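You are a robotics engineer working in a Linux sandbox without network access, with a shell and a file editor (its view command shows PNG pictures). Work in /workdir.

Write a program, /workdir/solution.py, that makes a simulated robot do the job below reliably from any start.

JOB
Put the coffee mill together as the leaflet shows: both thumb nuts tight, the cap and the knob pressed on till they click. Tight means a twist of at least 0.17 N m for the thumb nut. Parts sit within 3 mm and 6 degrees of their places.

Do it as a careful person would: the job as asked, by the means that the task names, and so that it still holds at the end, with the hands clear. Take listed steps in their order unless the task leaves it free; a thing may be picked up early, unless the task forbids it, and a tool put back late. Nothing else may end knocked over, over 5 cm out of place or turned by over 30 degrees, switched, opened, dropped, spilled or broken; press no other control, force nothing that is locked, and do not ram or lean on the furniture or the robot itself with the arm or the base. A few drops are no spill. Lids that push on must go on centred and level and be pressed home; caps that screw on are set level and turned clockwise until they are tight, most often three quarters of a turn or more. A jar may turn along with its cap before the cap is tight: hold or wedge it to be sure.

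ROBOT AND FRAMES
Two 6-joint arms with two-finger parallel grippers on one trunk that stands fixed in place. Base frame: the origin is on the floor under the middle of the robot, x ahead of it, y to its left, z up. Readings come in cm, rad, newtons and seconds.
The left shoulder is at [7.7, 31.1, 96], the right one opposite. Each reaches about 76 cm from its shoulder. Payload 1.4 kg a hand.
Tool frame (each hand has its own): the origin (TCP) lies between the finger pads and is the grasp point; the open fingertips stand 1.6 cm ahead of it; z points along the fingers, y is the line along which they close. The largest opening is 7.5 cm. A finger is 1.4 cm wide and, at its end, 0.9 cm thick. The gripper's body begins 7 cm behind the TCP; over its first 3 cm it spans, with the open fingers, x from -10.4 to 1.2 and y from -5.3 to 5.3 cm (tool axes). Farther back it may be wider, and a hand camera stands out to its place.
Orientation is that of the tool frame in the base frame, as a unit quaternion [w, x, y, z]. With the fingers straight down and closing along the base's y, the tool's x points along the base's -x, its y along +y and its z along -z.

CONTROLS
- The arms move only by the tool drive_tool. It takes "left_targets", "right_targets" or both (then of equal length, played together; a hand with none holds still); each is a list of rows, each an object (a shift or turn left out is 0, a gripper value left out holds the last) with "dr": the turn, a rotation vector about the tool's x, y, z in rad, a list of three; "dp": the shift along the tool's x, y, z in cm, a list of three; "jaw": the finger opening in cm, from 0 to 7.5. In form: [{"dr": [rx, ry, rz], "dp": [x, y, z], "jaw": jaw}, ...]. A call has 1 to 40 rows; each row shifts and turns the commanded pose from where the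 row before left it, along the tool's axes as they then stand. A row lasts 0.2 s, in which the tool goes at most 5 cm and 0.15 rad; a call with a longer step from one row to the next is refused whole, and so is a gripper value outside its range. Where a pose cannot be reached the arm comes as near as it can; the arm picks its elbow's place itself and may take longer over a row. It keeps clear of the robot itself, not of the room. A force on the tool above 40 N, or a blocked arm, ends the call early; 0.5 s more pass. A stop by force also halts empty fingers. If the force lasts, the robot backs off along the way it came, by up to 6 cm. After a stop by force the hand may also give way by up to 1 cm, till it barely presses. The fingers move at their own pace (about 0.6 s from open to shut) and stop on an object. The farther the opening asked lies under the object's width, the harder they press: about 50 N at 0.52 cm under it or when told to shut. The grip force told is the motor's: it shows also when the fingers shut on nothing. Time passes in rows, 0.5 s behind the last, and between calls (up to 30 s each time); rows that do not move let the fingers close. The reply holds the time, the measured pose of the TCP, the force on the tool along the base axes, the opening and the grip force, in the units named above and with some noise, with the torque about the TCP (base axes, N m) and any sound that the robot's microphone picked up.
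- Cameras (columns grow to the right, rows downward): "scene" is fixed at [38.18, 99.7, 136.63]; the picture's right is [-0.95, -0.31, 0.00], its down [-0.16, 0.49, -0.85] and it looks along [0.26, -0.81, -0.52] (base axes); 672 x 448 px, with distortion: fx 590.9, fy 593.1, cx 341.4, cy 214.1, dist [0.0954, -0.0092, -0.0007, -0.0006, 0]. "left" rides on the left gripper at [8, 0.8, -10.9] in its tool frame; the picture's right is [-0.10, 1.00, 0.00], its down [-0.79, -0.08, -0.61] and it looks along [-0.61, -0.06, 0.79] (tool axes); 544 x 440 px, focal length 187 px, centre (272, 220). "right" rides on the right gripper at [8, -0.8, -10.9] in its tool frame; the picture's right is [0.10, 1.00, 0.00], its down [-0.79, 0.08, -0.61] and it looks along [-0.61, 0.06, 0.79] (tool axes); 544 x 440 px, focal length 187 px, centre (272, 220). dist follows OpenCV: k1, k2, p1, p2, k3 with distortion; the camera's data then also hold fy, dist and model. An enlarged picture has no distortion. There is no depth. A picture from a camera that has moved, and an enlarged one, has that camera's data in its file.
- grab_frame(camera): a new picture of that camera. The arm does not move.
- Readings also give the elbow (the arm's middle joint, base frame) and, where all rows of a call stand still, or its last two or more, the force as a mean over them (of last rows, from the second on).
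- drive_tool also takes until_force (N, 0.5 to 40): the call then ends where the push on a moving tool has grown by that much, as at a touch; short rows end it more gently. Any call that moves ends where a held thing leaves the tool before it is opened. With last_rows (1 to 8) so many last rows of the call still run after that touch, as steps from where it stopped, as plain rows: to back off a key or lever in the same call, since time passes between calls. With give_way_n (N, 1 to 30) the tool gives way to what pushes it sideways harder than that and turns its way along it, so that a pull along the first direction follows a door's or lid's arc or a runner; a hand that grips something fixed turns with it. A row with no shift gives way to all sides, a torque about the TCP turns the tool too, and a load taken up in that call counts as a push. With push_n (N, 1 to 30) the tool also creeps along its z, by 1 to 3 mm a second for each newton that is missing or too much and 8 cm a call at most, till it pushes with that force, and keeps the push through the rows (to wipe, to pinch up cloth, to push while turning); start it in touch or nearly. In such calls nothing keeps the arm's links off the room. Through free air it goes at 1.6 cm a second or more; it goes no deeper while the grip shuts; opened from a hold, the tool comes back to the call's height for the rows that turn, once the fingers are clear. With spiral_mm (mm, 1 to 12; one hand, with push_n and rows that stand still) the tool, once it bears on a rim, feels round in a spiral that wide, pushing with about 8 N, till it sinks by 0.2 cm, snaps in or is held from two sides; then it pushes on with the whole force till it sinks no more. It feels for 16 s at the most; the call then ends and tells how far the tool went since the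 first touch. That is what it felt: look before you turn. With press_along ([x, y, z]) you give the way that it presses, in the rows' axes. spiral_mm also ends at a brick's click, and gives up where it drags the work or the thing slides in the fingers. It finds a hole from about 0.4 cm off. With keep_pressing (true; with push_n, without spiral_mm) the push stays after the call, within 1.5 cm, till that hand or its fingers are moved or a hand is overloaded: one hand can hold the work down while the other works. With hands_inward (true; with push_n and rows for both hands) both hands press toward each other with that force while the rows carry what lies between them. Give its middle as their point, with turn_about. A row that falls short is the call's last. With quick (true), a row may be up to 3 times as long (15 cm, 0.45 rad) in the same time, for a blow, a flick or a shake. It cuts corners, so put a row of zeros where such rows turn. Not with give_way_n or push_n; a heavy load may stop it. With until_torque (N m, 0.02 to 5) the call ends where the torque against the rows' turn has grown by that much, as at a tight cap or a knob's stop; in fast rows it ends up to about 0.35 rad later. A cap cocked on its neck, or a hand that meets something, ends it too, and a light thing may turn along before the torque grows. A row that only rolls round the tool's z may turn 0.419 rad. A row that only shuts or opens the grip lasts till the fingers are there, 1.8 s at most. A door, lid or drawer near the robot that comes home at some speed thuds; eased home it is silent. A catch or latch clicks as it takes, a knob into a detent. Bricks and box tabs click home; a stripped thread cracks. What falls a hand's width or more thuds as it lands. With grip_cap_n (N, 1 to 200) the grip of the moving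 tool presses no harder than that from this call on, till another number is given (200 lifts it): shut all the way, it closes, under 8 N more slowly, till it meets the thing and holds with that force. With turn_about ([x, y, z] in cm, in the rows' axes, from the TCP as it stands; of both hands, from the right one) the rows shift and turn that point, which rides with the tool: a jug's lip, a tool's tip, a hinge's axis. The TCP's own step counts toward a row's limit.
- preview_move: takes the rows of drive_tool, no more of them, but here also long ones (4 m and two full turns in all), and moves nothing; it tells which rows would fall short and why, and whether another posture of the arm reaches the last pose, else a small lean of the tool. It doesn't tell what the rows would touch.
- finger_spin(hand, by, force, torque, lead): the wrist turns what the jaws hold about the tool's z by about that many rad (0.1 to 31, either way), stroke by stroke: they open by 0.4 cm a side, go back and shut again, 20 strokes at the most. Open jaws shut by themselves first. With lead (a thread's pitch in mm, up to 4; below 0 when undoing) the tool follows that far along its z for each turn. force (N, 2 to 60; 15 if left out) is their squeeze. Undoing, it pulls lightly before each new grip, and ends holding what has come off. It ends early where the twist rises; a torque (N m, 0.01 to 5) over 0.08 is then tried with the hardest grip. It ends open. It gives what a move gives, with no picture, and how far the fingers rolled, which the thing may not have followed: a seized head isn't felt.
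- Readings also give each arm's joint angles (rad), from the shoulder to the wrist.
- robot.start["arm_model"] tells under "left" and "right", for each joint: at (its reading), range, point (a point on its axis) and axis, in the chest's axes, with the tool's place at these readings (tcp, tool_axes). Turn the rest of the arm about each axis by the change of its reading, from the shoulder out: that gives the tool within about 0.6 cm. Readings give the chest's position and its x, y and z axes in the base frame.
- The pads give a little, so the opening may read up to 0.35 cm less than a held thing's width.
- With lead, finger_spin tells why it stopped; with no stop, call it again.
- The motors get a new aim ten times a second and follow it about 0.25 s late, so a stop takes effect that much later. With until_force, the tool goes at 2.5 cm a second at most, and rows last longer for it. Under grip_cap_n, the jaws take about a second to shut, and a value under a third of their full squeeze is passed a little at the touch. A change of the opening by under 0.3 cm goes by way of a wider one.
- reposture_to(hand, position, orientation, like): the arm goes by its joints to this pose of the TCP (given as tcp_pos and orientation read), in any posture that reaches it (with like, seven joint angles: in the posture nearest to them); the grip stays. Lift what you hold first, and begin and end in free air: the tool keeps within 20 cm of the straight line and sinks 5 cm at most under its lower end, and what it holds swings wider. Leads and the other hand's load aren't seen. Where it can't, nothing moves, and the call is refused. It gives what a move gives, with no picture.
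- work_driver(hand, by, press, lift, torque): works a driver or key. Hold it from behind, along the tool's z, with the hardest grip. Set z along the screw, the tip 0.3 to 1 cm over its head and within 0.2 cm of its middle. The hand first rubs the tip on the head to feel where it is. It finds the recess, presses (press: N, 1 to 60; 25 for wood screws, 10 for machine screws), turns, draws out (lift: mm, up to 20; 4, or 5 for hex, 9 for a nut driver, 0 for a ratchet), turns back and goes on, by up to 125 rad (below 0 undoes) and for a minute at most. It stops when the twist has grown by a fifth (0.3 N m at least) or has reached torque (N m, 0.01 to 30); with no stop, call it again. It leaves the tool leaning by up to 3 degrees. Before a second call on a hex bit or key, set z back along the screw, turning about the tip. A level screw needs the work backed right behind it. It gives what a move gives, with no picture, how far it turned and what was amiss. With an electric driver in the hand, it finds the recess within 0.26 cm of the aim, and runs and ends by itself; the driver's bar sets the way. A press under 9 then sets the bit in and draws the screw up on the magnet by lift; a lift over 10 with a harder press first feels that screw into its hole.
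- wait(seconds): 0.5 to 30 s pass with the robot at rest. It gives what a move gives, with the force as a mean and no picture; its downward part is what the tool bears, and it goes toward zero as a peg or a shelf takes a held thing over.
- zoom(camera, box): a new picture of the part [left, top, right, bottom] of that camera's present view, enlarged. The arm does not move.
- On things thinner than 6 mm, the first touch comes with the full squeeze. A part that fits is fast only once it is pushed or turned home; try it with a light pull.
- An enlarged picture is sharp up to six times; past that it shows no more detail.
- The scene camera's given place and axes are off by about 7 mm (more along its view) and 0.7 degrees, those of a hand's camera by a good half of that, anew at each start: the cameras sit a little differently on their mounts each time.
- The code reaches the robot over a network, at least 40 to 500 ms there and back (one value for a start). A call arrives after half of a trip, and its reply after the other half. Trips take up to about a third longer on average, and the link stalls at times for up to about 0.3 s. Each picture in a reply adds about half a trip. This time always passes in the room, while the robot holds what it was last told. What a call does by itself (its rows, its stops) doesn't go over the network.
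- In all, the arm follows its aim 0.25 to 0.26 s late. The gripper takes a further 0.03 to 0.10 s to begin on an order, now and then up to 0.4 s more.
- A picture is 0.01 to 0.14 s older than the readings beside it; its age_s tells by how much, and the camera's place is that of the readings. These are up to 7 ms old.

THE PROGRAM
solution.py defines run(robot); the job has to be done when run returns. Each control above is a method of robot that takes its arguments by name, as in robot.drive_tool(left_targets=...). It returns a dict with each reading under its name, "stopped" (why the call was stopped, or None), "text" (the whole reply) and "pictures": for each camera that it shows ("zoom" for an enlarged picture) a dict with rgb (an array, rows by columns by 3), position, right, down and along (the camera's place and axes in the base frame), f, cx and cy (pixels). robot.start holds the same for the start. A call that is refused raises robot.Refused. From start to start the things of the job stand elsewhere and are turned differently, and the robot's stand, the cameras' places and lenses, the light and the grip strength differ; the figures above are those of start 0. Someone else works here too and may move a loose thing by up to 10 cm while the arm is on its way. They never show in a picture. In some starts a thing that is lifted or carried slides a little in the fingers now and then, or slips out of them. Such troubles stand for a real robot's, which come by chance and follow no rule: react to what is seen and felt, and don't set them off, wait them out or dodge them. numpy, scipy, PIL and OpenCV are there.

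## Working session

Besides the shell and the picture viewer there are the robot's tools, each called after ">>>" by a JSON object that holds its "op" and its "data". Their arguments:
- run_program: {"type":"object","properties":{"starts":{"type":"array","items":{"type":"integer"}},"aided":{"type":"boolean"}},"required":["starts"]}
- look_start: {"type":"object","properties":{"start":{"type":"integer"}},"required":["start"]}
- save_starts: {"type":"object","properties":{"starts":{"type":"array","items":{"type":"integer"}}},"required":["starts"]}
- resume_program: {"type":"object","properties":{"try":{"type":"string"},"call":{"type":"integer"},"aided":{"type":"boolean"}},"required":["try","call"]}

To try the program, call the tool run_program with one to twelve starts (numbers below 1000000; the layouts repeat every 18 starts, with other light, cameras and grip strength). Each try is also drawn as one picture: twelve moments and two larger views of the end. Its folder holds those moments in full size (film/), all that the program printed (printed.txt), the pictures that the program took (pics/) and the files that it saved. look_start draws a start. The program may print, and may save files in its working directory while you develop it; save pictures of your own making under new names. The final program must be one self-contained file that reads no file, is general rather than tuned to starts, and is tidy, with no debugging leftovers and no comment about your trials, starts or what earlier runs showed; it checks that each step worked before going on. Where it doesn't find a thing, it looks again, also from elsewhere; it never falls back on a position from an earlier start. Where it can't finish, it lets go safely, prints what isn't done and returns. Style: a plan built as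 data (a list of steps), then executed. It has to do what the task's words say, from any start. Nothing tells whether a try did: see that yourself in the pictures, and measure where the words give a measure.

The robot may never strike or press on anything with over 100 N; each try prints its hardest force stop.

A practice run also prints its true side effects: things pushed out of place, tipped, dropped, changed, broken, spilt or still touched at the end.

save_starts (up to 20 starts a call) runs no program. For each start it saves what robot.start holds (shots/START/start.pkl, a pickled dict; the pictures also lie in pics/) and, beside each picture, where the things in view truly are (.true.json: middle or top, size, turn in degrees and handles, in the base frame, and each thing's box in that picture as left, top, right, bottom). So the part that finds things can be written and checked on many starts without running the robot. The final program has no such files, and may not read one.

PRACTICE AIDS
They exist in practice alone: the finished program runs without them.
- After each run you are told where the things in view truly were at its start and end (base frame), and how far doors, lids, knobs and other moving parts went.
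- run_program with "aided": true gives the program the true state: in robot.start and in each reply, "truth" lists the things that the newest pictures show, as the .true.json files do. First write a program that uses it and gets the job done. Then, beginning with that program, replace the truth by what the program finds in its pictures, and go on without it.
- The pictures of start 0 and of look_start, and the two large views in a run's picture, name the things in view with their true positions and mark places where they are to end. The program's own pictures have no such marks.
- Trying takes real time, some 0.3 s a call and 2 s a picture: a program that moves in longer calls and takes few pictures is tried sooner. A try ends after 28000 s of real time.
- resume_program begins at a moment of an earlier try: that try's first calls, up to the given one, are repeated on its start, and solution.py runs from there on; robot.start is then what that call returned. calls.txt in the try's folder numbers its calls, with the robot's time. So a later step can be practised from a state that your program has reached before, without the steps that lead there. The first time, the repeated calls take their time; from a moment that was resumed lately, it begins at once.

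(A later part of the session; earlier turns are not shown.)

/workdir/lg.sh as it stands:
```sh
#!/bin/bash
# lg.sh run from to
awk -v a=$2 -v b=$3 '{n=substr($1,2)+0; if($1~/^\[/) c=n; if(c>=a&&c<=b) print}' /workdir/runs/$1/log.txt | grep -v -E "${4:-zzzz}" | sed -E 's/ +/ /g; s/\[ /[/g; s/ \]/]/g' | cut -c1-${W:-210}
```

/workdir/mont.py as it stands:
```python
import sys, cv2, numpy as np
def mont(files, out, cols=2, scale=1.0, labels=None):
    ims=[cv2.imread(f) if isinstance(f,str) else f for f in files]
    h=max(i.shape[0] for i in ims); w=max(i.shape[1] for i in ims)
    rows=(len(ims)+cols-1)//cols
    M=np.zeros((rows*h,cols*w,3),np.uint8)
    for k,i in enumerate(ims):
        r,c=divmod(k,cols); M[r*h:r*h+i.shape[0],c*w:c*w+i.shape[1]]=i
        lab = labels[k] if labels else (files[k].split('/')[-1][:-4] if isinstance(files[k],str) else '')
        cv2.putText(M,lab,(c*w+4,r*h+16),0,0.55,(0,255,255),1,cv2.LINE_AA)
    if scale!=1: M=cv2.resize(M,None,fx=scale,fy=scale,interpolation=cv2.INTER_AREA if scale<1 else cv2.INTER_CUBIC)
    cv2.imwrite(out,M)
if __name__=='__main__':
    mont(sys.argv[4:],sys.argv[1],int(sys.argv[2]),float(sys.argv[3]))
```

```bash
cd /workdir && export OMP_NUM_THREADS=1; for s in 3 14; do grep -E "CHECK|feed|STATE" runs/014_start$s/log.txt | sed -E 's/ +/ /g' | cut -c1-90 | awk '{printf "%s | ", $0} /CHECK/{print ""}' | cut -c1-330; echo; done; n=$(grep "STATE thumb" runs/014_start3/log.txt | head -1 | awk '{print $NF}'); W=190 ./lg.sh 014_start3 $n 400 "learn|File|~|^ " | sed 's/sag [^F]*//' | head -60; python mont.py v/a.png 1 0.7 $(ls runs/014_start3/ov/*sight* | tail -3 | head -3)
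```

```text
[31 51s] STATE grounds cup 31 | [54 98s] feed 7.08 [ 0.01 -12.58 1.38 -0.05 0. -0.07] | [56 102s] feed 4.91 [ -0.14 -10.5 1.47 0.39 1.27 -0.16] | [66 107s] CHECK grounds cup 0.47 [ -0.06 -10.66 1.17 0.33 -1.44 0.13] | 
[74 120s] feed 0.19 None | [78 121s] CHECK grounds cup 0.65 [ 0.03 -5.62 1.4 -0.18 0.24 0.02] | 
[78 121s] STATE spindle 78 | [103 152s] feed 0.32 [-0.11 0.1 6.41 0.13 0.17 90.23] | [104 153s] feed -0.03 [ 0.08 0.03 6.07 0.1 0.04 90.14] | [114 158s] CHECK spindle 0.78 [ 0.02 0.05 6.13 0.09 -0.03 89.42] | 
[114 158s] STATE cone burr 114 | [137 189s] feed 10.12 [-0.13 0.02 18.39 0.09 -0.03 0.95] | [146 204s] feed -0.03 [-0.11 0.14 8.24 -0.12 -0.54 0.85] | [156 209s] CHECK cone burr 0.77 [-0.02 0.04 8.31 0.24 0.32 1.11] | 
[156 209s] STATE ring burr 156 | [184 246s] feed 0.07 [-0.07 -0.01 7.96 0.09 0.11 0.12] | [186 248s] feed -0.04 [-0.05 0.06 7.87 -0.09 -0.13 0.09] | [196 253s] CHECK ring burr 0.75 [ 0.06 0.05 7.96 -0.1 -0.3 0.17] | 
[196 253s] STATE coil spring 196 | [224 287s] feed 6.52 [-0.05 -0.03 18.34 0.08 -0.15 63.15] | [230 296s] feed 0.04 [ 0.11 0.18 11.87 -0.16 -0.71 63.07] | [240 302s] CHECK coil spring 0.64 [ 0.01 0.1 11.94 1.05 -0.69 63.11] | 
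[240 302s] STATE hopper 240 | [273 343s] feed 0.22 [ 0.08 -0.11 9.66 -0.38 0.04 0.2 ] | [274 344s] feed 0.07 [ 0.08 -0. 9.52 0.04 -0.21 0.13] | [284 350s] CHECK hopper 0.67 [ 0.01 0.01 9.56 -0.15 -0.48 0.35] | 
[284 350s] STATE thumb nut 284 | [314 388s] STATE nut down 314 | [321 394s] CHECK thumb nut 0.64 [-6.02 -0.02 10.51 -1.8 -1.13 4.04] | 
[321 394s] STATE thumb nut 321 | 

[37 61s] STATE grounds cup 37 | [61 108s] feed 7.18 [ 0.03 -12.69 1.47 0.11 0.12 0.13] | [63 111s] feed 4.85 [ -0.16 -10.4 1.49 0.62 0.71 -0.47] | [73 117s] CHECK grounds cup 0.61 [ -0.09 -10.49 1.23 0.55 -1.98 -0.31] | 
[82 130s] feed 0.19 None | [86 131s] CHECK grounds cup 0.67 [-0.03 -5.63 1.38 -0.06 0.43 0.42] | 
[86 131s] STATE spindle 86 | [114 164s] feed 0.42 [-0.12 0.06 6.52 -0.07 -0.16 89.79] | [116 166s] feed -0.03 [-0.08 0.15 6.08 -0.05 -0.45 90.11] | [126 172s] CHECK spindle 0.7 [-0.01 0.05 6.15 0.04 0.06 88.7 ] | 
[126 172s] STATE cone burr 126 | [153 205s] feed 10.07 [-0.02 -0.05 18.35 0.05 0.12 0.41] | [157 211s] feed 4.39 [-0.1 0.18 12.67 0.05 0.09 0.81] | [167 217s] CHECK cone burr 0.15 [-0.38 0.17 12.23 3.57 6.16 1.04] | 
[167 217s] STATE ring burr 167 | [192 249s] feed 0.04 [-0.03 0.03 7.94 -0.08 0.29 0.17] | [193 250s] feed -0.02 [-0.13 0.11 7.88 0.22 -0.04 0.1 ] | [203 256s] CHECK ring burr 0.7 [-0.02 0.01 7.98 0.32 0.27 1.33] | 
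[203 256s] STATE coil spring 203 | [228 285s] feed 6.66 [ 0.01 0.13 18.47 1.24 1.7 40.43] | [228 285s] feed 6.66 [ 0.01 0.13 18.47 1.24 1.7 40.43] | [238 291s] CHECK coil spring 0.14 [ 0. 0.36 18.52 -1.59 -4.46 39.92] | 
[238 291s] STATE hopper 238 | [282 343s] feed 0.27 [ 0.17 0.01 9.72 -0.22 -0.17 -0.08] | [284 345s] feed 0.07 [ 0.03 0.08 9.53 0.15 -0.44 -0.14] | [294 350s] CHECK hopper 0.68 [-0.07 -0.02 9.55 -0.12 -0.12 -0.06] | 
[294 350s] STATE thumb nut 294 | [330 399s] STATE nut down 330 | [337 404s] CHECK thumb nut 0.68 [-6.01 -0.02 10.48 -0.48 -1.84 5.11] | 
[337 404s] STATE thumb nut 337 | 

[284 350s] CHECK hopper 0.67 [0.01 0.01 9.56 -0.15 -0.48 0.35]
[284 350s] STATE thumb nut 284
[284 350s] === STEP thumb nut
[284 350s] pick thumb nut left score 3.90 tilt 45 heads [15. 6.41]
[284 350s] route left [[59.0, 40.0, 81.0]] cpu 0.4
[285 360s] play left 14 at [58.91 39.87 81.02] lag [-0.19 0.7 -0.82 0.11 0.42 0.25] F [-3. -0.3 -0.1] jaw 7.5
[287 360s] examine thumb nut 0.68 [62.5 41.21 74.52] 15.0 hue [0.21 -0.7]
[288 362s] play left 3 at [60.5 40.55 77.93] lag [-0.23 0.74 -0.63 -0.52 0.16 -0.28] F [-2.2 -0.9 1.1] jaw 4.98
[289 363s] play left 4 at [61.56 40.84 76.6] lag [-0.23 0.88 -0.66 -0.5 -0.32 0.03] F [-2. -0.7 -0.1] jaw 4.98
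[290 364s] play left 1 at [61.46 41.11 76.46] lag [-0.05 0.65 -0.34 0.4 -0.09 0.2] F [-0.3 0.3 -0.8] jaw 4.98
[290 364s] settle True 1 [0.09 -0.15 -0.02 0.21 -0.23 -0.13]
[291 366s] play left 0 at [61.4 41.09 76.43] lag [-0.04 0.63 -0.16 -0.09 -0.06 0.2] F [-2.2 -0.6 0.2] jaw 2.27
[292 368s] play left 3 at [61.03 41.03 77.77] lag [0.01 -1.36 -0.4 -0.2 0.06 0.2] F [0.6 0.1 -0.5] jaw 2.27
[293 368s] inspect 0.7489893782986804 inhand [0.36 0. 0.05 1.18 -0.02 -0.41]
[293 368s] route right [[43.0, -10.0, 97.0]] cpu 0.6
[294 371s] play right 9 at [42.94 -9.89 97.24] lag [-0.42 -0.72 0.05 0.92 -0.43 -0.5] F [1.2 0.2 0.2] jaw 7.22
[296 371s] route left [[54.0, 40.0, 87.0], [51.0, 15.0, 89.0]] cpu 0.6
[297 376s] play left 16 at [51.24 15.33 89.16] lag [0.36 0.87 -0.32 0.04 0.53 0.28] F [-1.6 1.7 -0.5] jaw 2.27
[301 376s] sight {'mill': [0.77, 0.75, 0.74], 'thumb nut': [0.58, 0.78, 0.58]} inhand [0.45 -0.01 0.04 0.04 0.04 0.07] part [-6.21 0.14 13.23 -0.05 0.03 94.88] guide [0. 0. 0. 0. 0. 0.]
[302 379s] play left 1 at [51.21 15.16 88.86] lag [0.25 0.93 -0.47 0.43 0.36 0.27] F [-0.3 0.8 0.] jaw 2.27
[302 379s] settle True 1 [-0.04 -0.02 -0.15 -0.07 -0.29 -0.22]
[303 380s] play left 3 at [51.18 15.15 87.92] lag [-0.1 1.01 0.62 -0.75 -0.27 -0.28] F [0.3 0.2 0.5] jaw 2.27
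[306 380s] sight {'mill': [0.76, 0.74, 0.74], 'thumb nut': [0.6, 0.79, 0.56]} inhand [0.42 -0. 0.05 -0.05 0.12 0.04] part [-6. 0. 11.98 -0.12 -0.06 94.36] guide [0. 0. 0. 0. 0. 0.]
[307 382s] play left 1 at [51.16 15.13 87.56] lag [-0.07 0.9 0.47 -0.47 0.03 0.23] F [0.7 0.1 -0.1] jaw 2.27
[307 382s] settle True 1 [0.03 0.03 -0.06 0.38 -0.25 0.08]
[308 383s] play left 1 at [51.2 15.25 86.49] lag [-0.07 0.91 0.28 -0.31 -0.19 0.07] F [-1.9 0.3 -0.4] jaw 2.27
[308 383s] settle False 1 [0.02 -0.11 0.03 -0.55 -0.92 0.4]
[308 383s] stroke 45 12.413196985963365 -83.58680301403663
[309 384s] play left 1 at [51.11 15.18 86.34] lag [0.11 0.09 1.1 1.74 -0.65 0.2] F [0.8 -0.9 1.6] jaw 2.27
[310 385s] play left 0 at [51.1 15.15 86.34] lag [0.08 0.1 1.1 1.74 -0.66 0.32] F [0.9 -0.3 0.5] jaw 2.27
[310 385s] z 0.6666945474732273
[311 388s] play left 14 at [52.29 16.55 86.35] lag [-0.15 1.56 -0.39 1.24 0.24 -0.46] F [-1.2 -0.3 0.8] jaw 2.27
[311 388s] stroke 0 z 0.673333865939469 twist -0.6402347560550042 [-0.02 0. 0.08] [-1.2 -0.3 0.8] xy [0. 0.05]
[314 388s] sight {'mill': [0.62, 0.72, 0.77], 'thumb nut': [0.43, 0.7, 0.31]} inhand [0.32 0.01 0.06 -0.06 -0.05 -0.11] part [-6.19 -0.04 10.48 -0.06 -0.05 4.3] guide [0. 0. 0. 0. 0. 0.]
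[314 388s] STATE nut down 314
[315 390s] play left 1 at [52.3 16.57 86.46] lag [-0.05 0.09 0.11 -0.02 0.1 -0.] F [0.5 0.3 0.9] jaw 2.27
[316 392s] play left 0 at [52.5 16.56 86.44] lag [-0.04 0.07 0.02 0.64 0.1 -0.11] F [1.7 0.4 0.] jaw 3.17
[317 393s] play left 3 at [52.54 17.37 87.68] lag [-0.41 -0.61 -0.47 1.09 -0.53 -0.6] F [-0.1 -0.5 -0.8] jaw 3.17
[318 394s] play left 2 at [52.32 19.03 90.56] lag [-0.09 -0.75 -0.51 0.47 -0.02 0.26] F [-0.2 -0.5 -1.6] jaw 7.48
[321 394s] CHECK thumb nut 0.64 [-6.02 -0.02 10.51 -1.8 -1.13 4.04]
[321 394s] STATE thumb nut 321
[321 394s] === STEP thumb nut
[321 394s] pick thumb nut left score 1.89 tilt 40 heads [15. 30.31]
[321 394s] route left [[59.0, 47.0, 81.0]] cpu 0.5
[322 406s] play left 15 at [58.57 46.52 81.52] lag [-0.14 0.94 -0.83 1. 0.31 0.67] F [-1. -0.3 0.6] jaw 7.48
[324 406s] examine thumb nut 0.72 [61.84 47.75 74.54] 15.0 hue [0.22 -0.74]
[325 408s] play left 3 at [60.27 47.35 78.47] lag [-0.11 0.93 -0.4 -0.33 0.18 -0.01] F [-1.5 -1.5 0.8] jaw 5.71
[326 410s] play left 4 at [61.24 47.44 76.73] lag [-0.02 0.66 -0.25 -0.39 0.01 -0.33] F [-2.6 -0.1 0.7] jaw 5.38
[327 412s] play left 1 at [60.86 47.63 76.56] lag [0.01 0.65 -0.12 0.09 0.12 -0.2] F [-0.8 -0.8 1.2] jaw 5.08
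[327 412s] settle True 1 [0.15 -0.1 -0.03 0.14 -0.56 -0.1]
[328 414s] play left 0 at [60.89 47.6 76.56] lag [-0. 0.65 -0.16 0.18 0.13 -0.2] F [-0.4 -1. 1.] jaw 2.26
[329 415s] play left 3 at [60.55 47.38 77.97] lag [-0.06 -1.29 -0.37 -0.34 0.09 -0.18] F [0.5 0.8 -0.8] jaw 2.26
[330 415s] inspect 0.7886574938066726 inhand [0.29 0. 0. 1.11 0. -0.2]
[330 415s] Traceback (most recent call last):
<run_path>.Trouble: the left hand finds no free way

[330 415s] cpu 126.96671691099999
```

View /workdir/v/a.png

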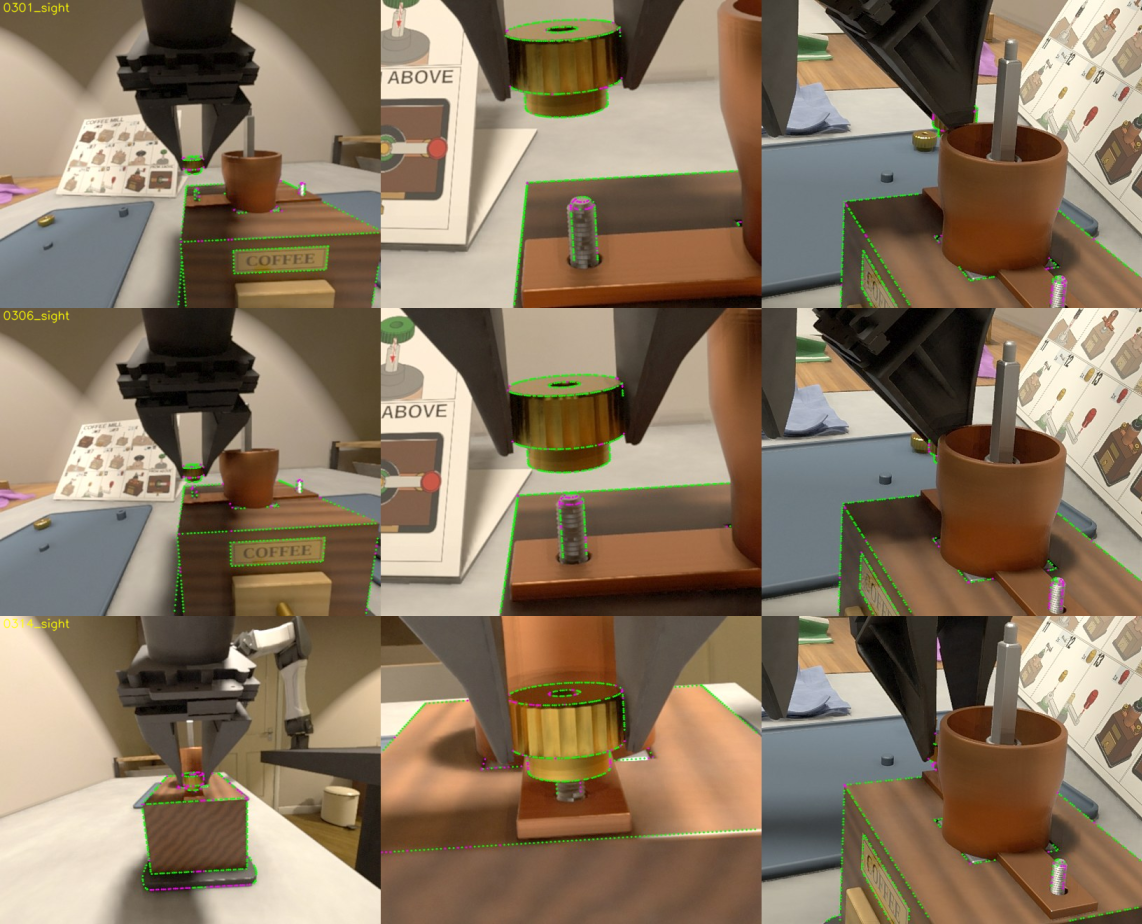

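```bash
cd /workdir; ls; wc -l src/*.py devhook.py devmore.py build.py; cat build.py; cat src/a_geom.py src/c_parts.py
```

```text
G1.pkl
P1.pkl
Q1.pkl
__pycache__
build.py
cal0.pkl
cal1.pkl
cal12.pkl
cal15.pkl
cal2.pkl
cal4.pkl
cal6.pkl
cal9.pkl
dev0.py
devhook.py
devlib.py
devmore.py
kin.py
lg.sh
m1.py
m10.py
m11.py
m12.py
m13.py
m2.py
m3.py
m4.py
m5.py
m6.py
m7.py
m8.py
m9.py
mont.py
pics
plot.py
rep.py
runs
shapes0.py
shapes1.py
shapes2.py
shots
solution.py
src
start0
survey.pkl
truth0.pkl
v
  208 src/a_geom.py
  234 src/b_fit.py
  141 src/c_parts.py
  322 src/d_arm.py
   57 src/e_search.py
  161 src/f_bench.py
  186 src/g_room.py
   59 src/h_scout.py
  113 src/i_hands.py
  161 src/j_fit.py
   24 src/z_run.py
   88 devhook.py
   45 devmore.py
    5 build.py
 1804 total
import glob,sys
src=''.join(open(f).read() for f in sorted(glob.glob('/workdir/src/*.py')))
if len(sys.argv)>1:
    src+='\n\nDEV_ARGS=%r\n'%(sys.argv[2:],)+open('/workdir/devhook.py').read()
open('/workdir/solution.py','w').write(src)
import functools
import heapq
import itertools
import math
from dataclasses import dataclass

import cv2
import numpy as np
from scipy.spatial.transform import Rotation

cv2.setNumThreads(1)


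# ---------------------------------------------------------------- poses (cm, rad, 4 x 4 matrices)

UP = np.array([0.0, 0.0, 1.0])
DEG = math.pi / 180


def norm(v):
    return float(np.linalg.norm(v))


def unit(v):
    return np.asarray(v, float) / norm(v)


def wrap(angle, period=2 * math.pi):
    return (angle + period / 2) % period - period / 2


def rot(vector):
    return cv2.Rodrigues(np.asarray(vector, float))[0]


def rotvec(matrix):
    return Rotation.from_matrix(matrix).as_rotvec()


def pose(position=(0, 0, 0), turn=None):
    """A pose from a position and either a rotation matrix or an angle about the vertical."""
    T = np.eye(4)
    T[:3, 3] = position
    if turn is not None:
        T[:3, :3] = turn if np.ndim(turn) else rot(UP * turn)
    return T


def inv(T):
    return pose(-T[:3, :3].T @ T[:3, 3], T[:3, :3].T)


def apply(T, points):
    return np.asarray(points, float) @ T[:3, :3].T + T[:3, 3]


def from_twist(x):
    return pose(x[:3], rot(x[3:]))


def to_twist(T):
    return np.r_[T[:3, 3], rotvec(T[:3, :3])]


def shifted(T, shift):
    return pose(T[:3, 3] + shift, T[:3, :3])


def turned(T, vector, about):
    """T turned by a rotation vector (base axes) about a point."""
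    R = rot(vector)
    return pose(R @ (T[:3, 3] - about) + about, R @ T[:3, :3])


def yaw_of(T):
    return math.atan2(T[1, 0] - T[0, 1], T[0, 0] + T[1, 1])


def lean_of(T):
    return math.acos(np.clip(T[2, 2], -1, 1))


def tool_pose(position, heading, tilt):
    """Fingers leaning forward by tilt toward the heading, closing along a level line."""
    return pose(position, rot(UP * heading) @ rot([0, -tilt, 0]) @ np.diag([-1.0, 1.0, -1.0]))


def finger_pose(point, position, heading, tilt):
    """The tool pose that has a point of the tool at a position."""
    T = tool_pose((0, 0, 0), heading, tilt)
    return shifted(T, position - apply(T, point))


def heading_of(tool):
    return math.atan2(-tool[0, 1], tool[1, 1])


# ---------------------------------------------------------------- shapes

def loft(rings):
    """A closed solid through rings of points, from the bottom ring out, up and in to the top ring."""
    rings = np.asarray(rings, float)
    m, n = rings.shape[:2]
    points = np.vstack([rings.reshape(-1, 3), rings[0].mean(0), rings[-1].mean(0)])
    i = np.arange(n)
    j = (i + 1) % n
    faces = [np.c_[j, i, np.full(n, m * n)], np.c_[i + (m - 1) * n, j + (m - 1) * n, np.full(n, m * n + 1)]]
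    for k in range(0, (m - 1) * n, n):
        faces += [np.c_[i + k, j + k, j + k + n], np.c_[i + k, j + k + n, i + k + n]]
    return points, np.vstack(faces)


def circle(radius, z, n=40):
    a = np.arange(n) * 2 * math.pi / n
    return np.c_[radius * np.cos(a), radius * np.sin(a), np.full(n, z)]


def rectangle(half_x, half_y, z, corner=0.0):
    if not corner:
        return np.array([[half_x, half_y, z], [-half_x, half_y, z], [-half_x, -half_y, z], [half_x, -half_y, z]])
    a = (np.arange(4)[:, None] + np.linspace(0, 1, 5)).ravel() * math.pi / 2
    return np.repeat(rectangle(half_x - corner, half_y - corner, z), 5, 0) + corner * np.c_[np.cos(a), np.sin(a), 0 * a]


def lathe(*profile, n=40):
    return loft([circle(r, z, n) for r, z in profile])


def block(half_x, half_y, low, high, corner=0.0, fillet=0.0):
    if not fillet:
        return loft([rectangle(half_x, half_y, z, corner) for z in (low, high)])
    arc = [(fillet * (1 - math.sin(a)), fillet * (1 - math.cos(a))) for a in np.linspace(0, math.pi / 2, 4)]
    levels = [(inset, low + rise) for inset, rise in arc] + [(inset, high - rise) for inset, rise in arc[::-1]]
    return loft([rectangle(half_x - d, half_y - d, z, max(corner - d, 0.01)) for d, z in levels])


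def placed(solid, position, turn=None):
    return apply(pose(position, turn), solid[0]), solid[1]


def bounds(points):
    middle, half = (points.max(0) + points.min(0)) / 2, np.ptp(points, axis=0) / 2
    return middle, half, np.hypot(*(points - middle)[:, :2].T).max() < 1.02 * half[:2].min()


class Shape:
    """Solids, plus closed lines drawn on them, that can tell which edges a camera sees."""

    def __init__(self, solids, lines=(), crease=40 * DEG):
        starts = np.cumsum([0] + [len(points) for points, _ in solids] + [len(line) for line in lines])
        self.points = np.vstack([points for points, _ in solids] + list(lines))
        self.faces = np.vstack([faces + start for (_, faces), start in zip(solids, starts)])
        a, b, c = self.points[self.faces].transpose(1, 0, 2)
        normals = np.cross(b - a, c - a)
        self.areas = np.linalg.norm(normals, axis=1) + 1e-12
        self.normals = normals / self.areas[:, None]
        self.levels = (self.normals * a).sum(1)
        edges = np.sort(self.faces[:, [0, 1, 1, 2, 2, 0]].reshape(-1, 2), axis=1)
        order = np.lexsort(edges.T)
        self.edges = edges[order[::2]]
        self.sides = order.reshape(-1, 2) // 3
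        self.sharp = (self.normals[self.sides[:, 0]] * self.normals[self.sides[:, 1]]).sum(1) < math.cos(crease)
        loops = [start + np.arange(len(line)) for line, start in zip(lines, starts[len(solids):])]
        self.lines = np.vstack([np.zeros((0, 2), int)] + [np.c_[loop, np.roll(loop, 1)] for loop in loops])
        self.low, self.high = self.points.min(0), self.points.max(0)
        self.middle = (self.low + self.high) / 2
        self.reach = float(np.linalg.norm(self.points - self.middle, axis=1).max())
        self.bounds = [bounds(points) for points, _ in solids]

    def distance(self, points):
        """How far each point lies outside the boxes and upright cylinders round the solids."""
        nearest = np.full(len(points), np.inf)
        for middle, half, is_round in self.bounds:
            gaps = np.abs(points - middle) - half
            if is_round:
                gaps[:, :2] = np.c_[np.hypot(*(points - middle)[:, :2].T) - half[0], np.full(len(points), -9.0)]
            nearest = np.minimum(nearest, np.linalg.norm(np.maximum(gaps, 0), axis=1) + np.minimum(gaps.max(1), 0))
        return nearest

    def skin(self, spacing):
        """Points on the surface, about a spacing apart."""
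        rng = np.random.default_rng(0)
        count = int(2 * self.areas.sum() / spacing ** 2)
        faces = self.faces[rng.choice(len(self.faces), count, p=self.areas / self.areas.sum())]
        points = np.vstack([self.points, (self.points[faces] * rng.dirichlet(np.ones(3), count)[..., None]).sum(1)])
        return points[np.unique(np.round(points / spacing), axis=0, return_index=True)[1]]

    def edges_from(self, eye):
        front = (self.normals @ eye > self.levels)[self.sides]
        return np.vstack([self.edges[(front[:, 0] != front[:, 1]) | (self.sharp & front[:, 0])], self.lines])

    def hides(self, eye, points, slack=0.08):
        """Which of the points lie behind this shape, seen from the eye."""
        rays = points - eye
        lengths = np.linalg.norm(rays, axis=1)
        rays = rays / lengths[:, None]
        along = rays @ (self.middle - eye)
        near = np.flatnonzero(norm(self.middle - eye) ** 2 - along ** 2 < self.reach ** 2)
        hidden = np.zeros(len(points), bool)
        front = self.normals @ eye > self.levels
        if len(near) and front.any():
            a, b, c = (self.points[self.faces[front]] - eye).transpose(1, 0, 2)
            d = rays[near]
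            ray, face = np.nonzero((d @ np.cross(a, b).T <= 0) & (d @ np.cross(b, c).T <= 0) & (d @ np.cross(c, a).T <= 0))
            normals = self.normals[front][face]
            depth = (normals * a[face]).sum(1) / np.minimum((normals * d[ray]).sum(1), -1e-9)
            hidden[near[ray[(depth > 0) & (depth < lengths[near[ray]] - slack)]]] = True
        return hidden


# ---------------------------------------------------------------- what the things look like

TABLE = 74.0
TRAY_FLOOR = 0.5
MILL_TOP = 9.45
POCKET_FLOOR = 7.9
STUD_X, STUD_TOP = 6.0, 11.22
SPINDLE_COLLAR, SPINDLE_SHOULDER, SPINDLE_LENGTH = 1.7, 12.85, 13.8
CRANK_PIN_X, CRANK_BAR, CRANK_PIN_TOP = 7.15, 0.95, 2.75


def pin(radius, low, high):
    return lathe((radius, low), (radius, high - 0.11), (radius - 0.11, high), n=16)


def front_line(half_x, low, high, y):
    return np.array([[half_x, y, low], [-half_x, y, low], [-half_x, y, high], [half_x, y, high]])


def round_shape(profile, hole=None, crease=40):
    return Shape([lathe(*profile, n=32)], [circle(hole, profile[-1][1], 32)] if hole else [], crease * DEG)


def mill_shape():
    levels = ((7.5, 5.5, 1.0), (7.5, 5.5, MILL_TOP), (2.26, 2.26, MILL_TOP), (2.26, 2.26, POCKET_FLOOR))
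    studs = [placed(pin(0.25, MILL_TOP, STUD_TOP), (x, 0, 0)) for x in (STUD_X, -STUD_X)]
    return Shape([block(8.5, 6.5, 0, 1.0, 1.2, 0.13), loft([rectangle(*level) for level in levels])] + studs,
                 [front_line(3.01, 1.3, 5.1, -5.5), front_line(3.53, 6.49, 8.53, -5.52), circle(0.46, POCKET_FLOOR, 20)])


def drawer_shape():
    levels = ((2.87, 4.3, 0.02, 0.3), (2.87, 4.3, 3.55, 0.3), (2.51, 3.94, 3.55, 0.05), (2.51, 3.94, 0.4, 0.05))
    knob = lathe((0.7, -2.67), (0.9, -2.47), (0.9, -1.75), (0.49, -1.46), (0.49, -0.76), n=20)
    return Shape([placed(loft([rectangle(*level) for level in levels]), (0, 4.3, 0)),
                  placed(block(3.49, 0.38, 0, 4.3, 0.15, 0.14), (0, -0.38, 0)),
                  placed(knob, (0, 0, 2.16), rot([-math.pi / 2, 0, 0]))])


def spindle_shape():
    shaft = loft([rectangle(0.4, 0.4, 2.12), rectangle(0.4, 0.4, SPINDLE_SHOULDER - 0.11), rectangle(0.3, 0.3, SPINDLE_SHOULDER)])
    return Shape([shaft, pin(0.3, SPINDLE_SHOULDER, SPINDLE_LENGTH), lathe((0.8, SPINDLE_COLLAR), (0.8, 2.12), n=24),
                  lathe((0.3, 0), (0.41, 0.11), (0.41, SPINDLE_COLLAR), n=16)])


def cone_shape():
    profile = ((1.365, 0), (1.365, 0.1), (0.89, 2.47), (0.89, 3.47), (0.78, 3.58))
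    return Shape([lathe(*profile, n=32)], [rectangle(0.425, 0.425, 3.58)], 50 * DEG)


def ring_shape():
    return Shape([block(2.2, 2.2, 0, 1.52, 0.16, 0.15),
                  lathe((2.15, 1.52), (2.15, 2.82), (2.0, 2.97), (1.59, 2.97), (1.59, 0.01), n=32)])


def hopper_shape():
    cup = lathe((2.62, 0), (2.62, 1.65), (2.95, 3.3), (2.95, 5.49), (2.68, 5.49), (2.35, 0.5), n=32)
    return Shape([block(7.3, 1.1, 0, 0.34), cup], [circle(0.36, 0.34, 16) + [x, 0, 0] for x in (STUD_X, -STUD_X)])


def crank_shape():
    hub = lathe((1.0, 0), (1.08, 0.08), (1.08, 1.22), (1.0, 1.3), n=24)
    return Shape([hub, placed(block(3.63, 0.635, 0.35, CRANK_BAR, 0.3), (4.33, 0, 0)),
                  placed(pin(0.345, CRANK_BAR, CRANK_PIN_TOP), (CRANK_PIN_X, 0, 0))], [rectangle(0.42, 0.42, 1.3)], 60 * DEG)


def hand_shape(jaw):
    """Both fingers in the tool frame, at an opening."""
    levels = ((-6.6, 0.57, -7.9, 0.58, 2.68, 1.5), (-5.4, 0.57, -7.04, 0.58, 2.53, 1.5),
              (-1.06, 0.545, -3.01, 0.07, 0.74, 0.74), (1.6, 0.52, -0.65, 0.0, 0.285, 0.285))
    finger = np.array([[[near, inner, z], [near, outer, z], [far, far_outer, z], [far, inner, z]]
                       for z, near, far, inner, outer, far_outer in levels]) + [0, jaw / 2, 0]
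    return Shape([loft(finger), loft((finger * [1, -1, 1])[:, ::-1])], crease=130 * DEG)


MILL = mill_shape()
TRAY = Shape([block(12.97, 16.02, 0, 0.93, 1.36, 0.11)])
TRAY_WALLS = Shape([block(13, 16, 0, TRAY_FLOOR)] + [placed(block(0.4, 16, 0, 0.93), (x, 0, 0)) for x in (12.6, -12.6)]
                   + [placed(block(13, 0.4, 0, 0.93), (0, y, 0)) for y in (15.6, -15.6)])
SPINDLE_STAND = Shape([lathe((0.9, 0), (0.9, SPINDLE_COLLAR), n=24)])
CRANK_RESTS = Shape([placed(block(0.5, 1.6, -1.0, high), (x, 0, 0)) for x, high in ((0, 0), (6.5, 0.35))])
PALM = Shape([placed(block(4.9, 7.0, -10.0, -5.7), (-3.6, 0, 0)), placed(block(3.2, 3.2, -26.0, -10.0), (-4.4, 0, 0))])
HAND_BULK = Shape([placed(block(5.8, 5.4, -10.0, -6.3), (-4.6, 0, 0)), placed(block(3.6, 3.6, -27.0, -10.0), (-4.4, 0, 0)),
                   placed(block(4.2, 2.2, -14.0, -9.7), (5.4, 0, 0))])
ROBOT_BODY = Shape([block(17.0, 60, 0, 86)] + [placed(lathe((8, 86), (8, 99), n=16), (6, y, 0)) for y in (30, -30)])
FINGER_CORNER = np.array([0.4, 0.0, 1.6])       # the lowest point of a finger that leans forward
FINGER_NOSE = np.array([-0.65, 0.0, 1.6])       # and its foremost one


@dataclass(eq=False)
class Kind:
    """A sort of part. Its frame has the origin at its foot, on the axis along which it is fitted."""

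    name: str
    shape: Shape
    period: int         # degrees of turn after which it looks the same; 0 if round
    colour: tuple       # log of red over green and of blue over green, in white light
    grip: tuple         # where the fingers' lowest corners go
    width: float        # between the pads
    headings: tuple = (0,)      # degrees, from which the hand may take it
    tilts: tuple = (20, 25, 30, 35, 40, 45, 50)
    count: int = 1

    def skin(self):
        return self.shape.skin(0.45)

    def hold(self, heading, tilt):
        """The tool's pose, in the part's frame, that grips it from a heading and at a tilt in degrees."""
        return finger_pose(FINGER_CORNER, self.grip - rot(UP * heading * DEG) @ [0.15, 0, 0], heading * DEG, tilt * DEG)

    def twins(self, T):
        """The poses that look the same as T."""
        return [T @ pose(turn=angle * DEG) for angle in range(0, 360, self.period or 15)]

    def colour_gap(self, hue):
        """The distance of a hue from the kind's, which may look paler or deeper by the light."""
        colour = np.array(self.colour, float)
        depth = np.clip(hue @ colour / (colour @ colour + 1e-9), 0.65, 1.6)
        return np.linalg.norm(hue - np.multiply.outer(depth, colour), axis=-1)


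KINDS = {kind.name: kind for kind in (
    Kind("grounds cup", drawer_shape(), 360, (0.35, -0.72), (0, 2.1, 2.3), 5.74, (90,), tilts=(30, 35)),
    Kind("hopper", hopper_shape(), 180, (0.6, -0.6), (0, 0, 3.3), 5.9, range(0, 180, 15)),
    Kind("crank", crank_shape(), 360, (0.06, -0.12), (0, 0, 0.2), 2.15, (-28, -14, 0, 14, 28, 152, 166, 180, 194, 208)),
    Kind("spindle", spindle_shape(), 90, (0.05, -0.1), (0, 0, 6.5), 0.8),
    Kind("ring burr", ring_shape(), 90, (0, -0.04), (0, 0, 1.9), 4.3, range(0, 90, 15)),
    Kind("hopper cover", round_shape(((2.6, 0), (2.6, 0.58), (3.0, 0.58), (3.0, 0.88), (1.2, 1.0), (1.2, 2.08)), 0.6),
         0, (0.07, -0.12), (0, 0, 1.2), 2.4),
    Kind("cone burr", cone_shape(), 90, (0.1, -0.2), (0, 0, 2.45), 1.78, range(0, 90, 15)),
    Kind("setting ring", round_shape(((1.7, 0), (1.7, 1.05), (1.55, 1.2)), 0.6, 50), 0, (-0.53, -0.92), (0, 0, 0.25), 3.4),
    Kind("crank knob", round_shape(((1.0, 0), (1.0, 0.8), (1.4, 1.6), (1.4, 2.8), (1.155, 3.3), (0.6, 3.55)), crease=70),
         0, (1.0, -0.15), (0, 0, 1.45), 2.8),
    Kind("thumb nut", round_shape(((0.85, 0), (0.85, 0.56), (1.175, 0.56), (1.175, 1.59)), 0.32),
         0, (0.14, -0.7), (0, 0, 0.5), 2.35, count=2),
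    Kind("coil spring", round_shape(((0.72, 0), (0.82, 0.1), (0.82, 2.2), (0.74, 2.3)), 0.65, 60),
         0, (0.07, -0.1), (0, 0, 0.5), 1.65),
    Kind("spindle cap", round_shape(((0.9, 0), (0.9, 1.19), (0.7, 1.56))), 0, (0.15, -0.75), (0, 0, 0.3), 1.8),
)}
```

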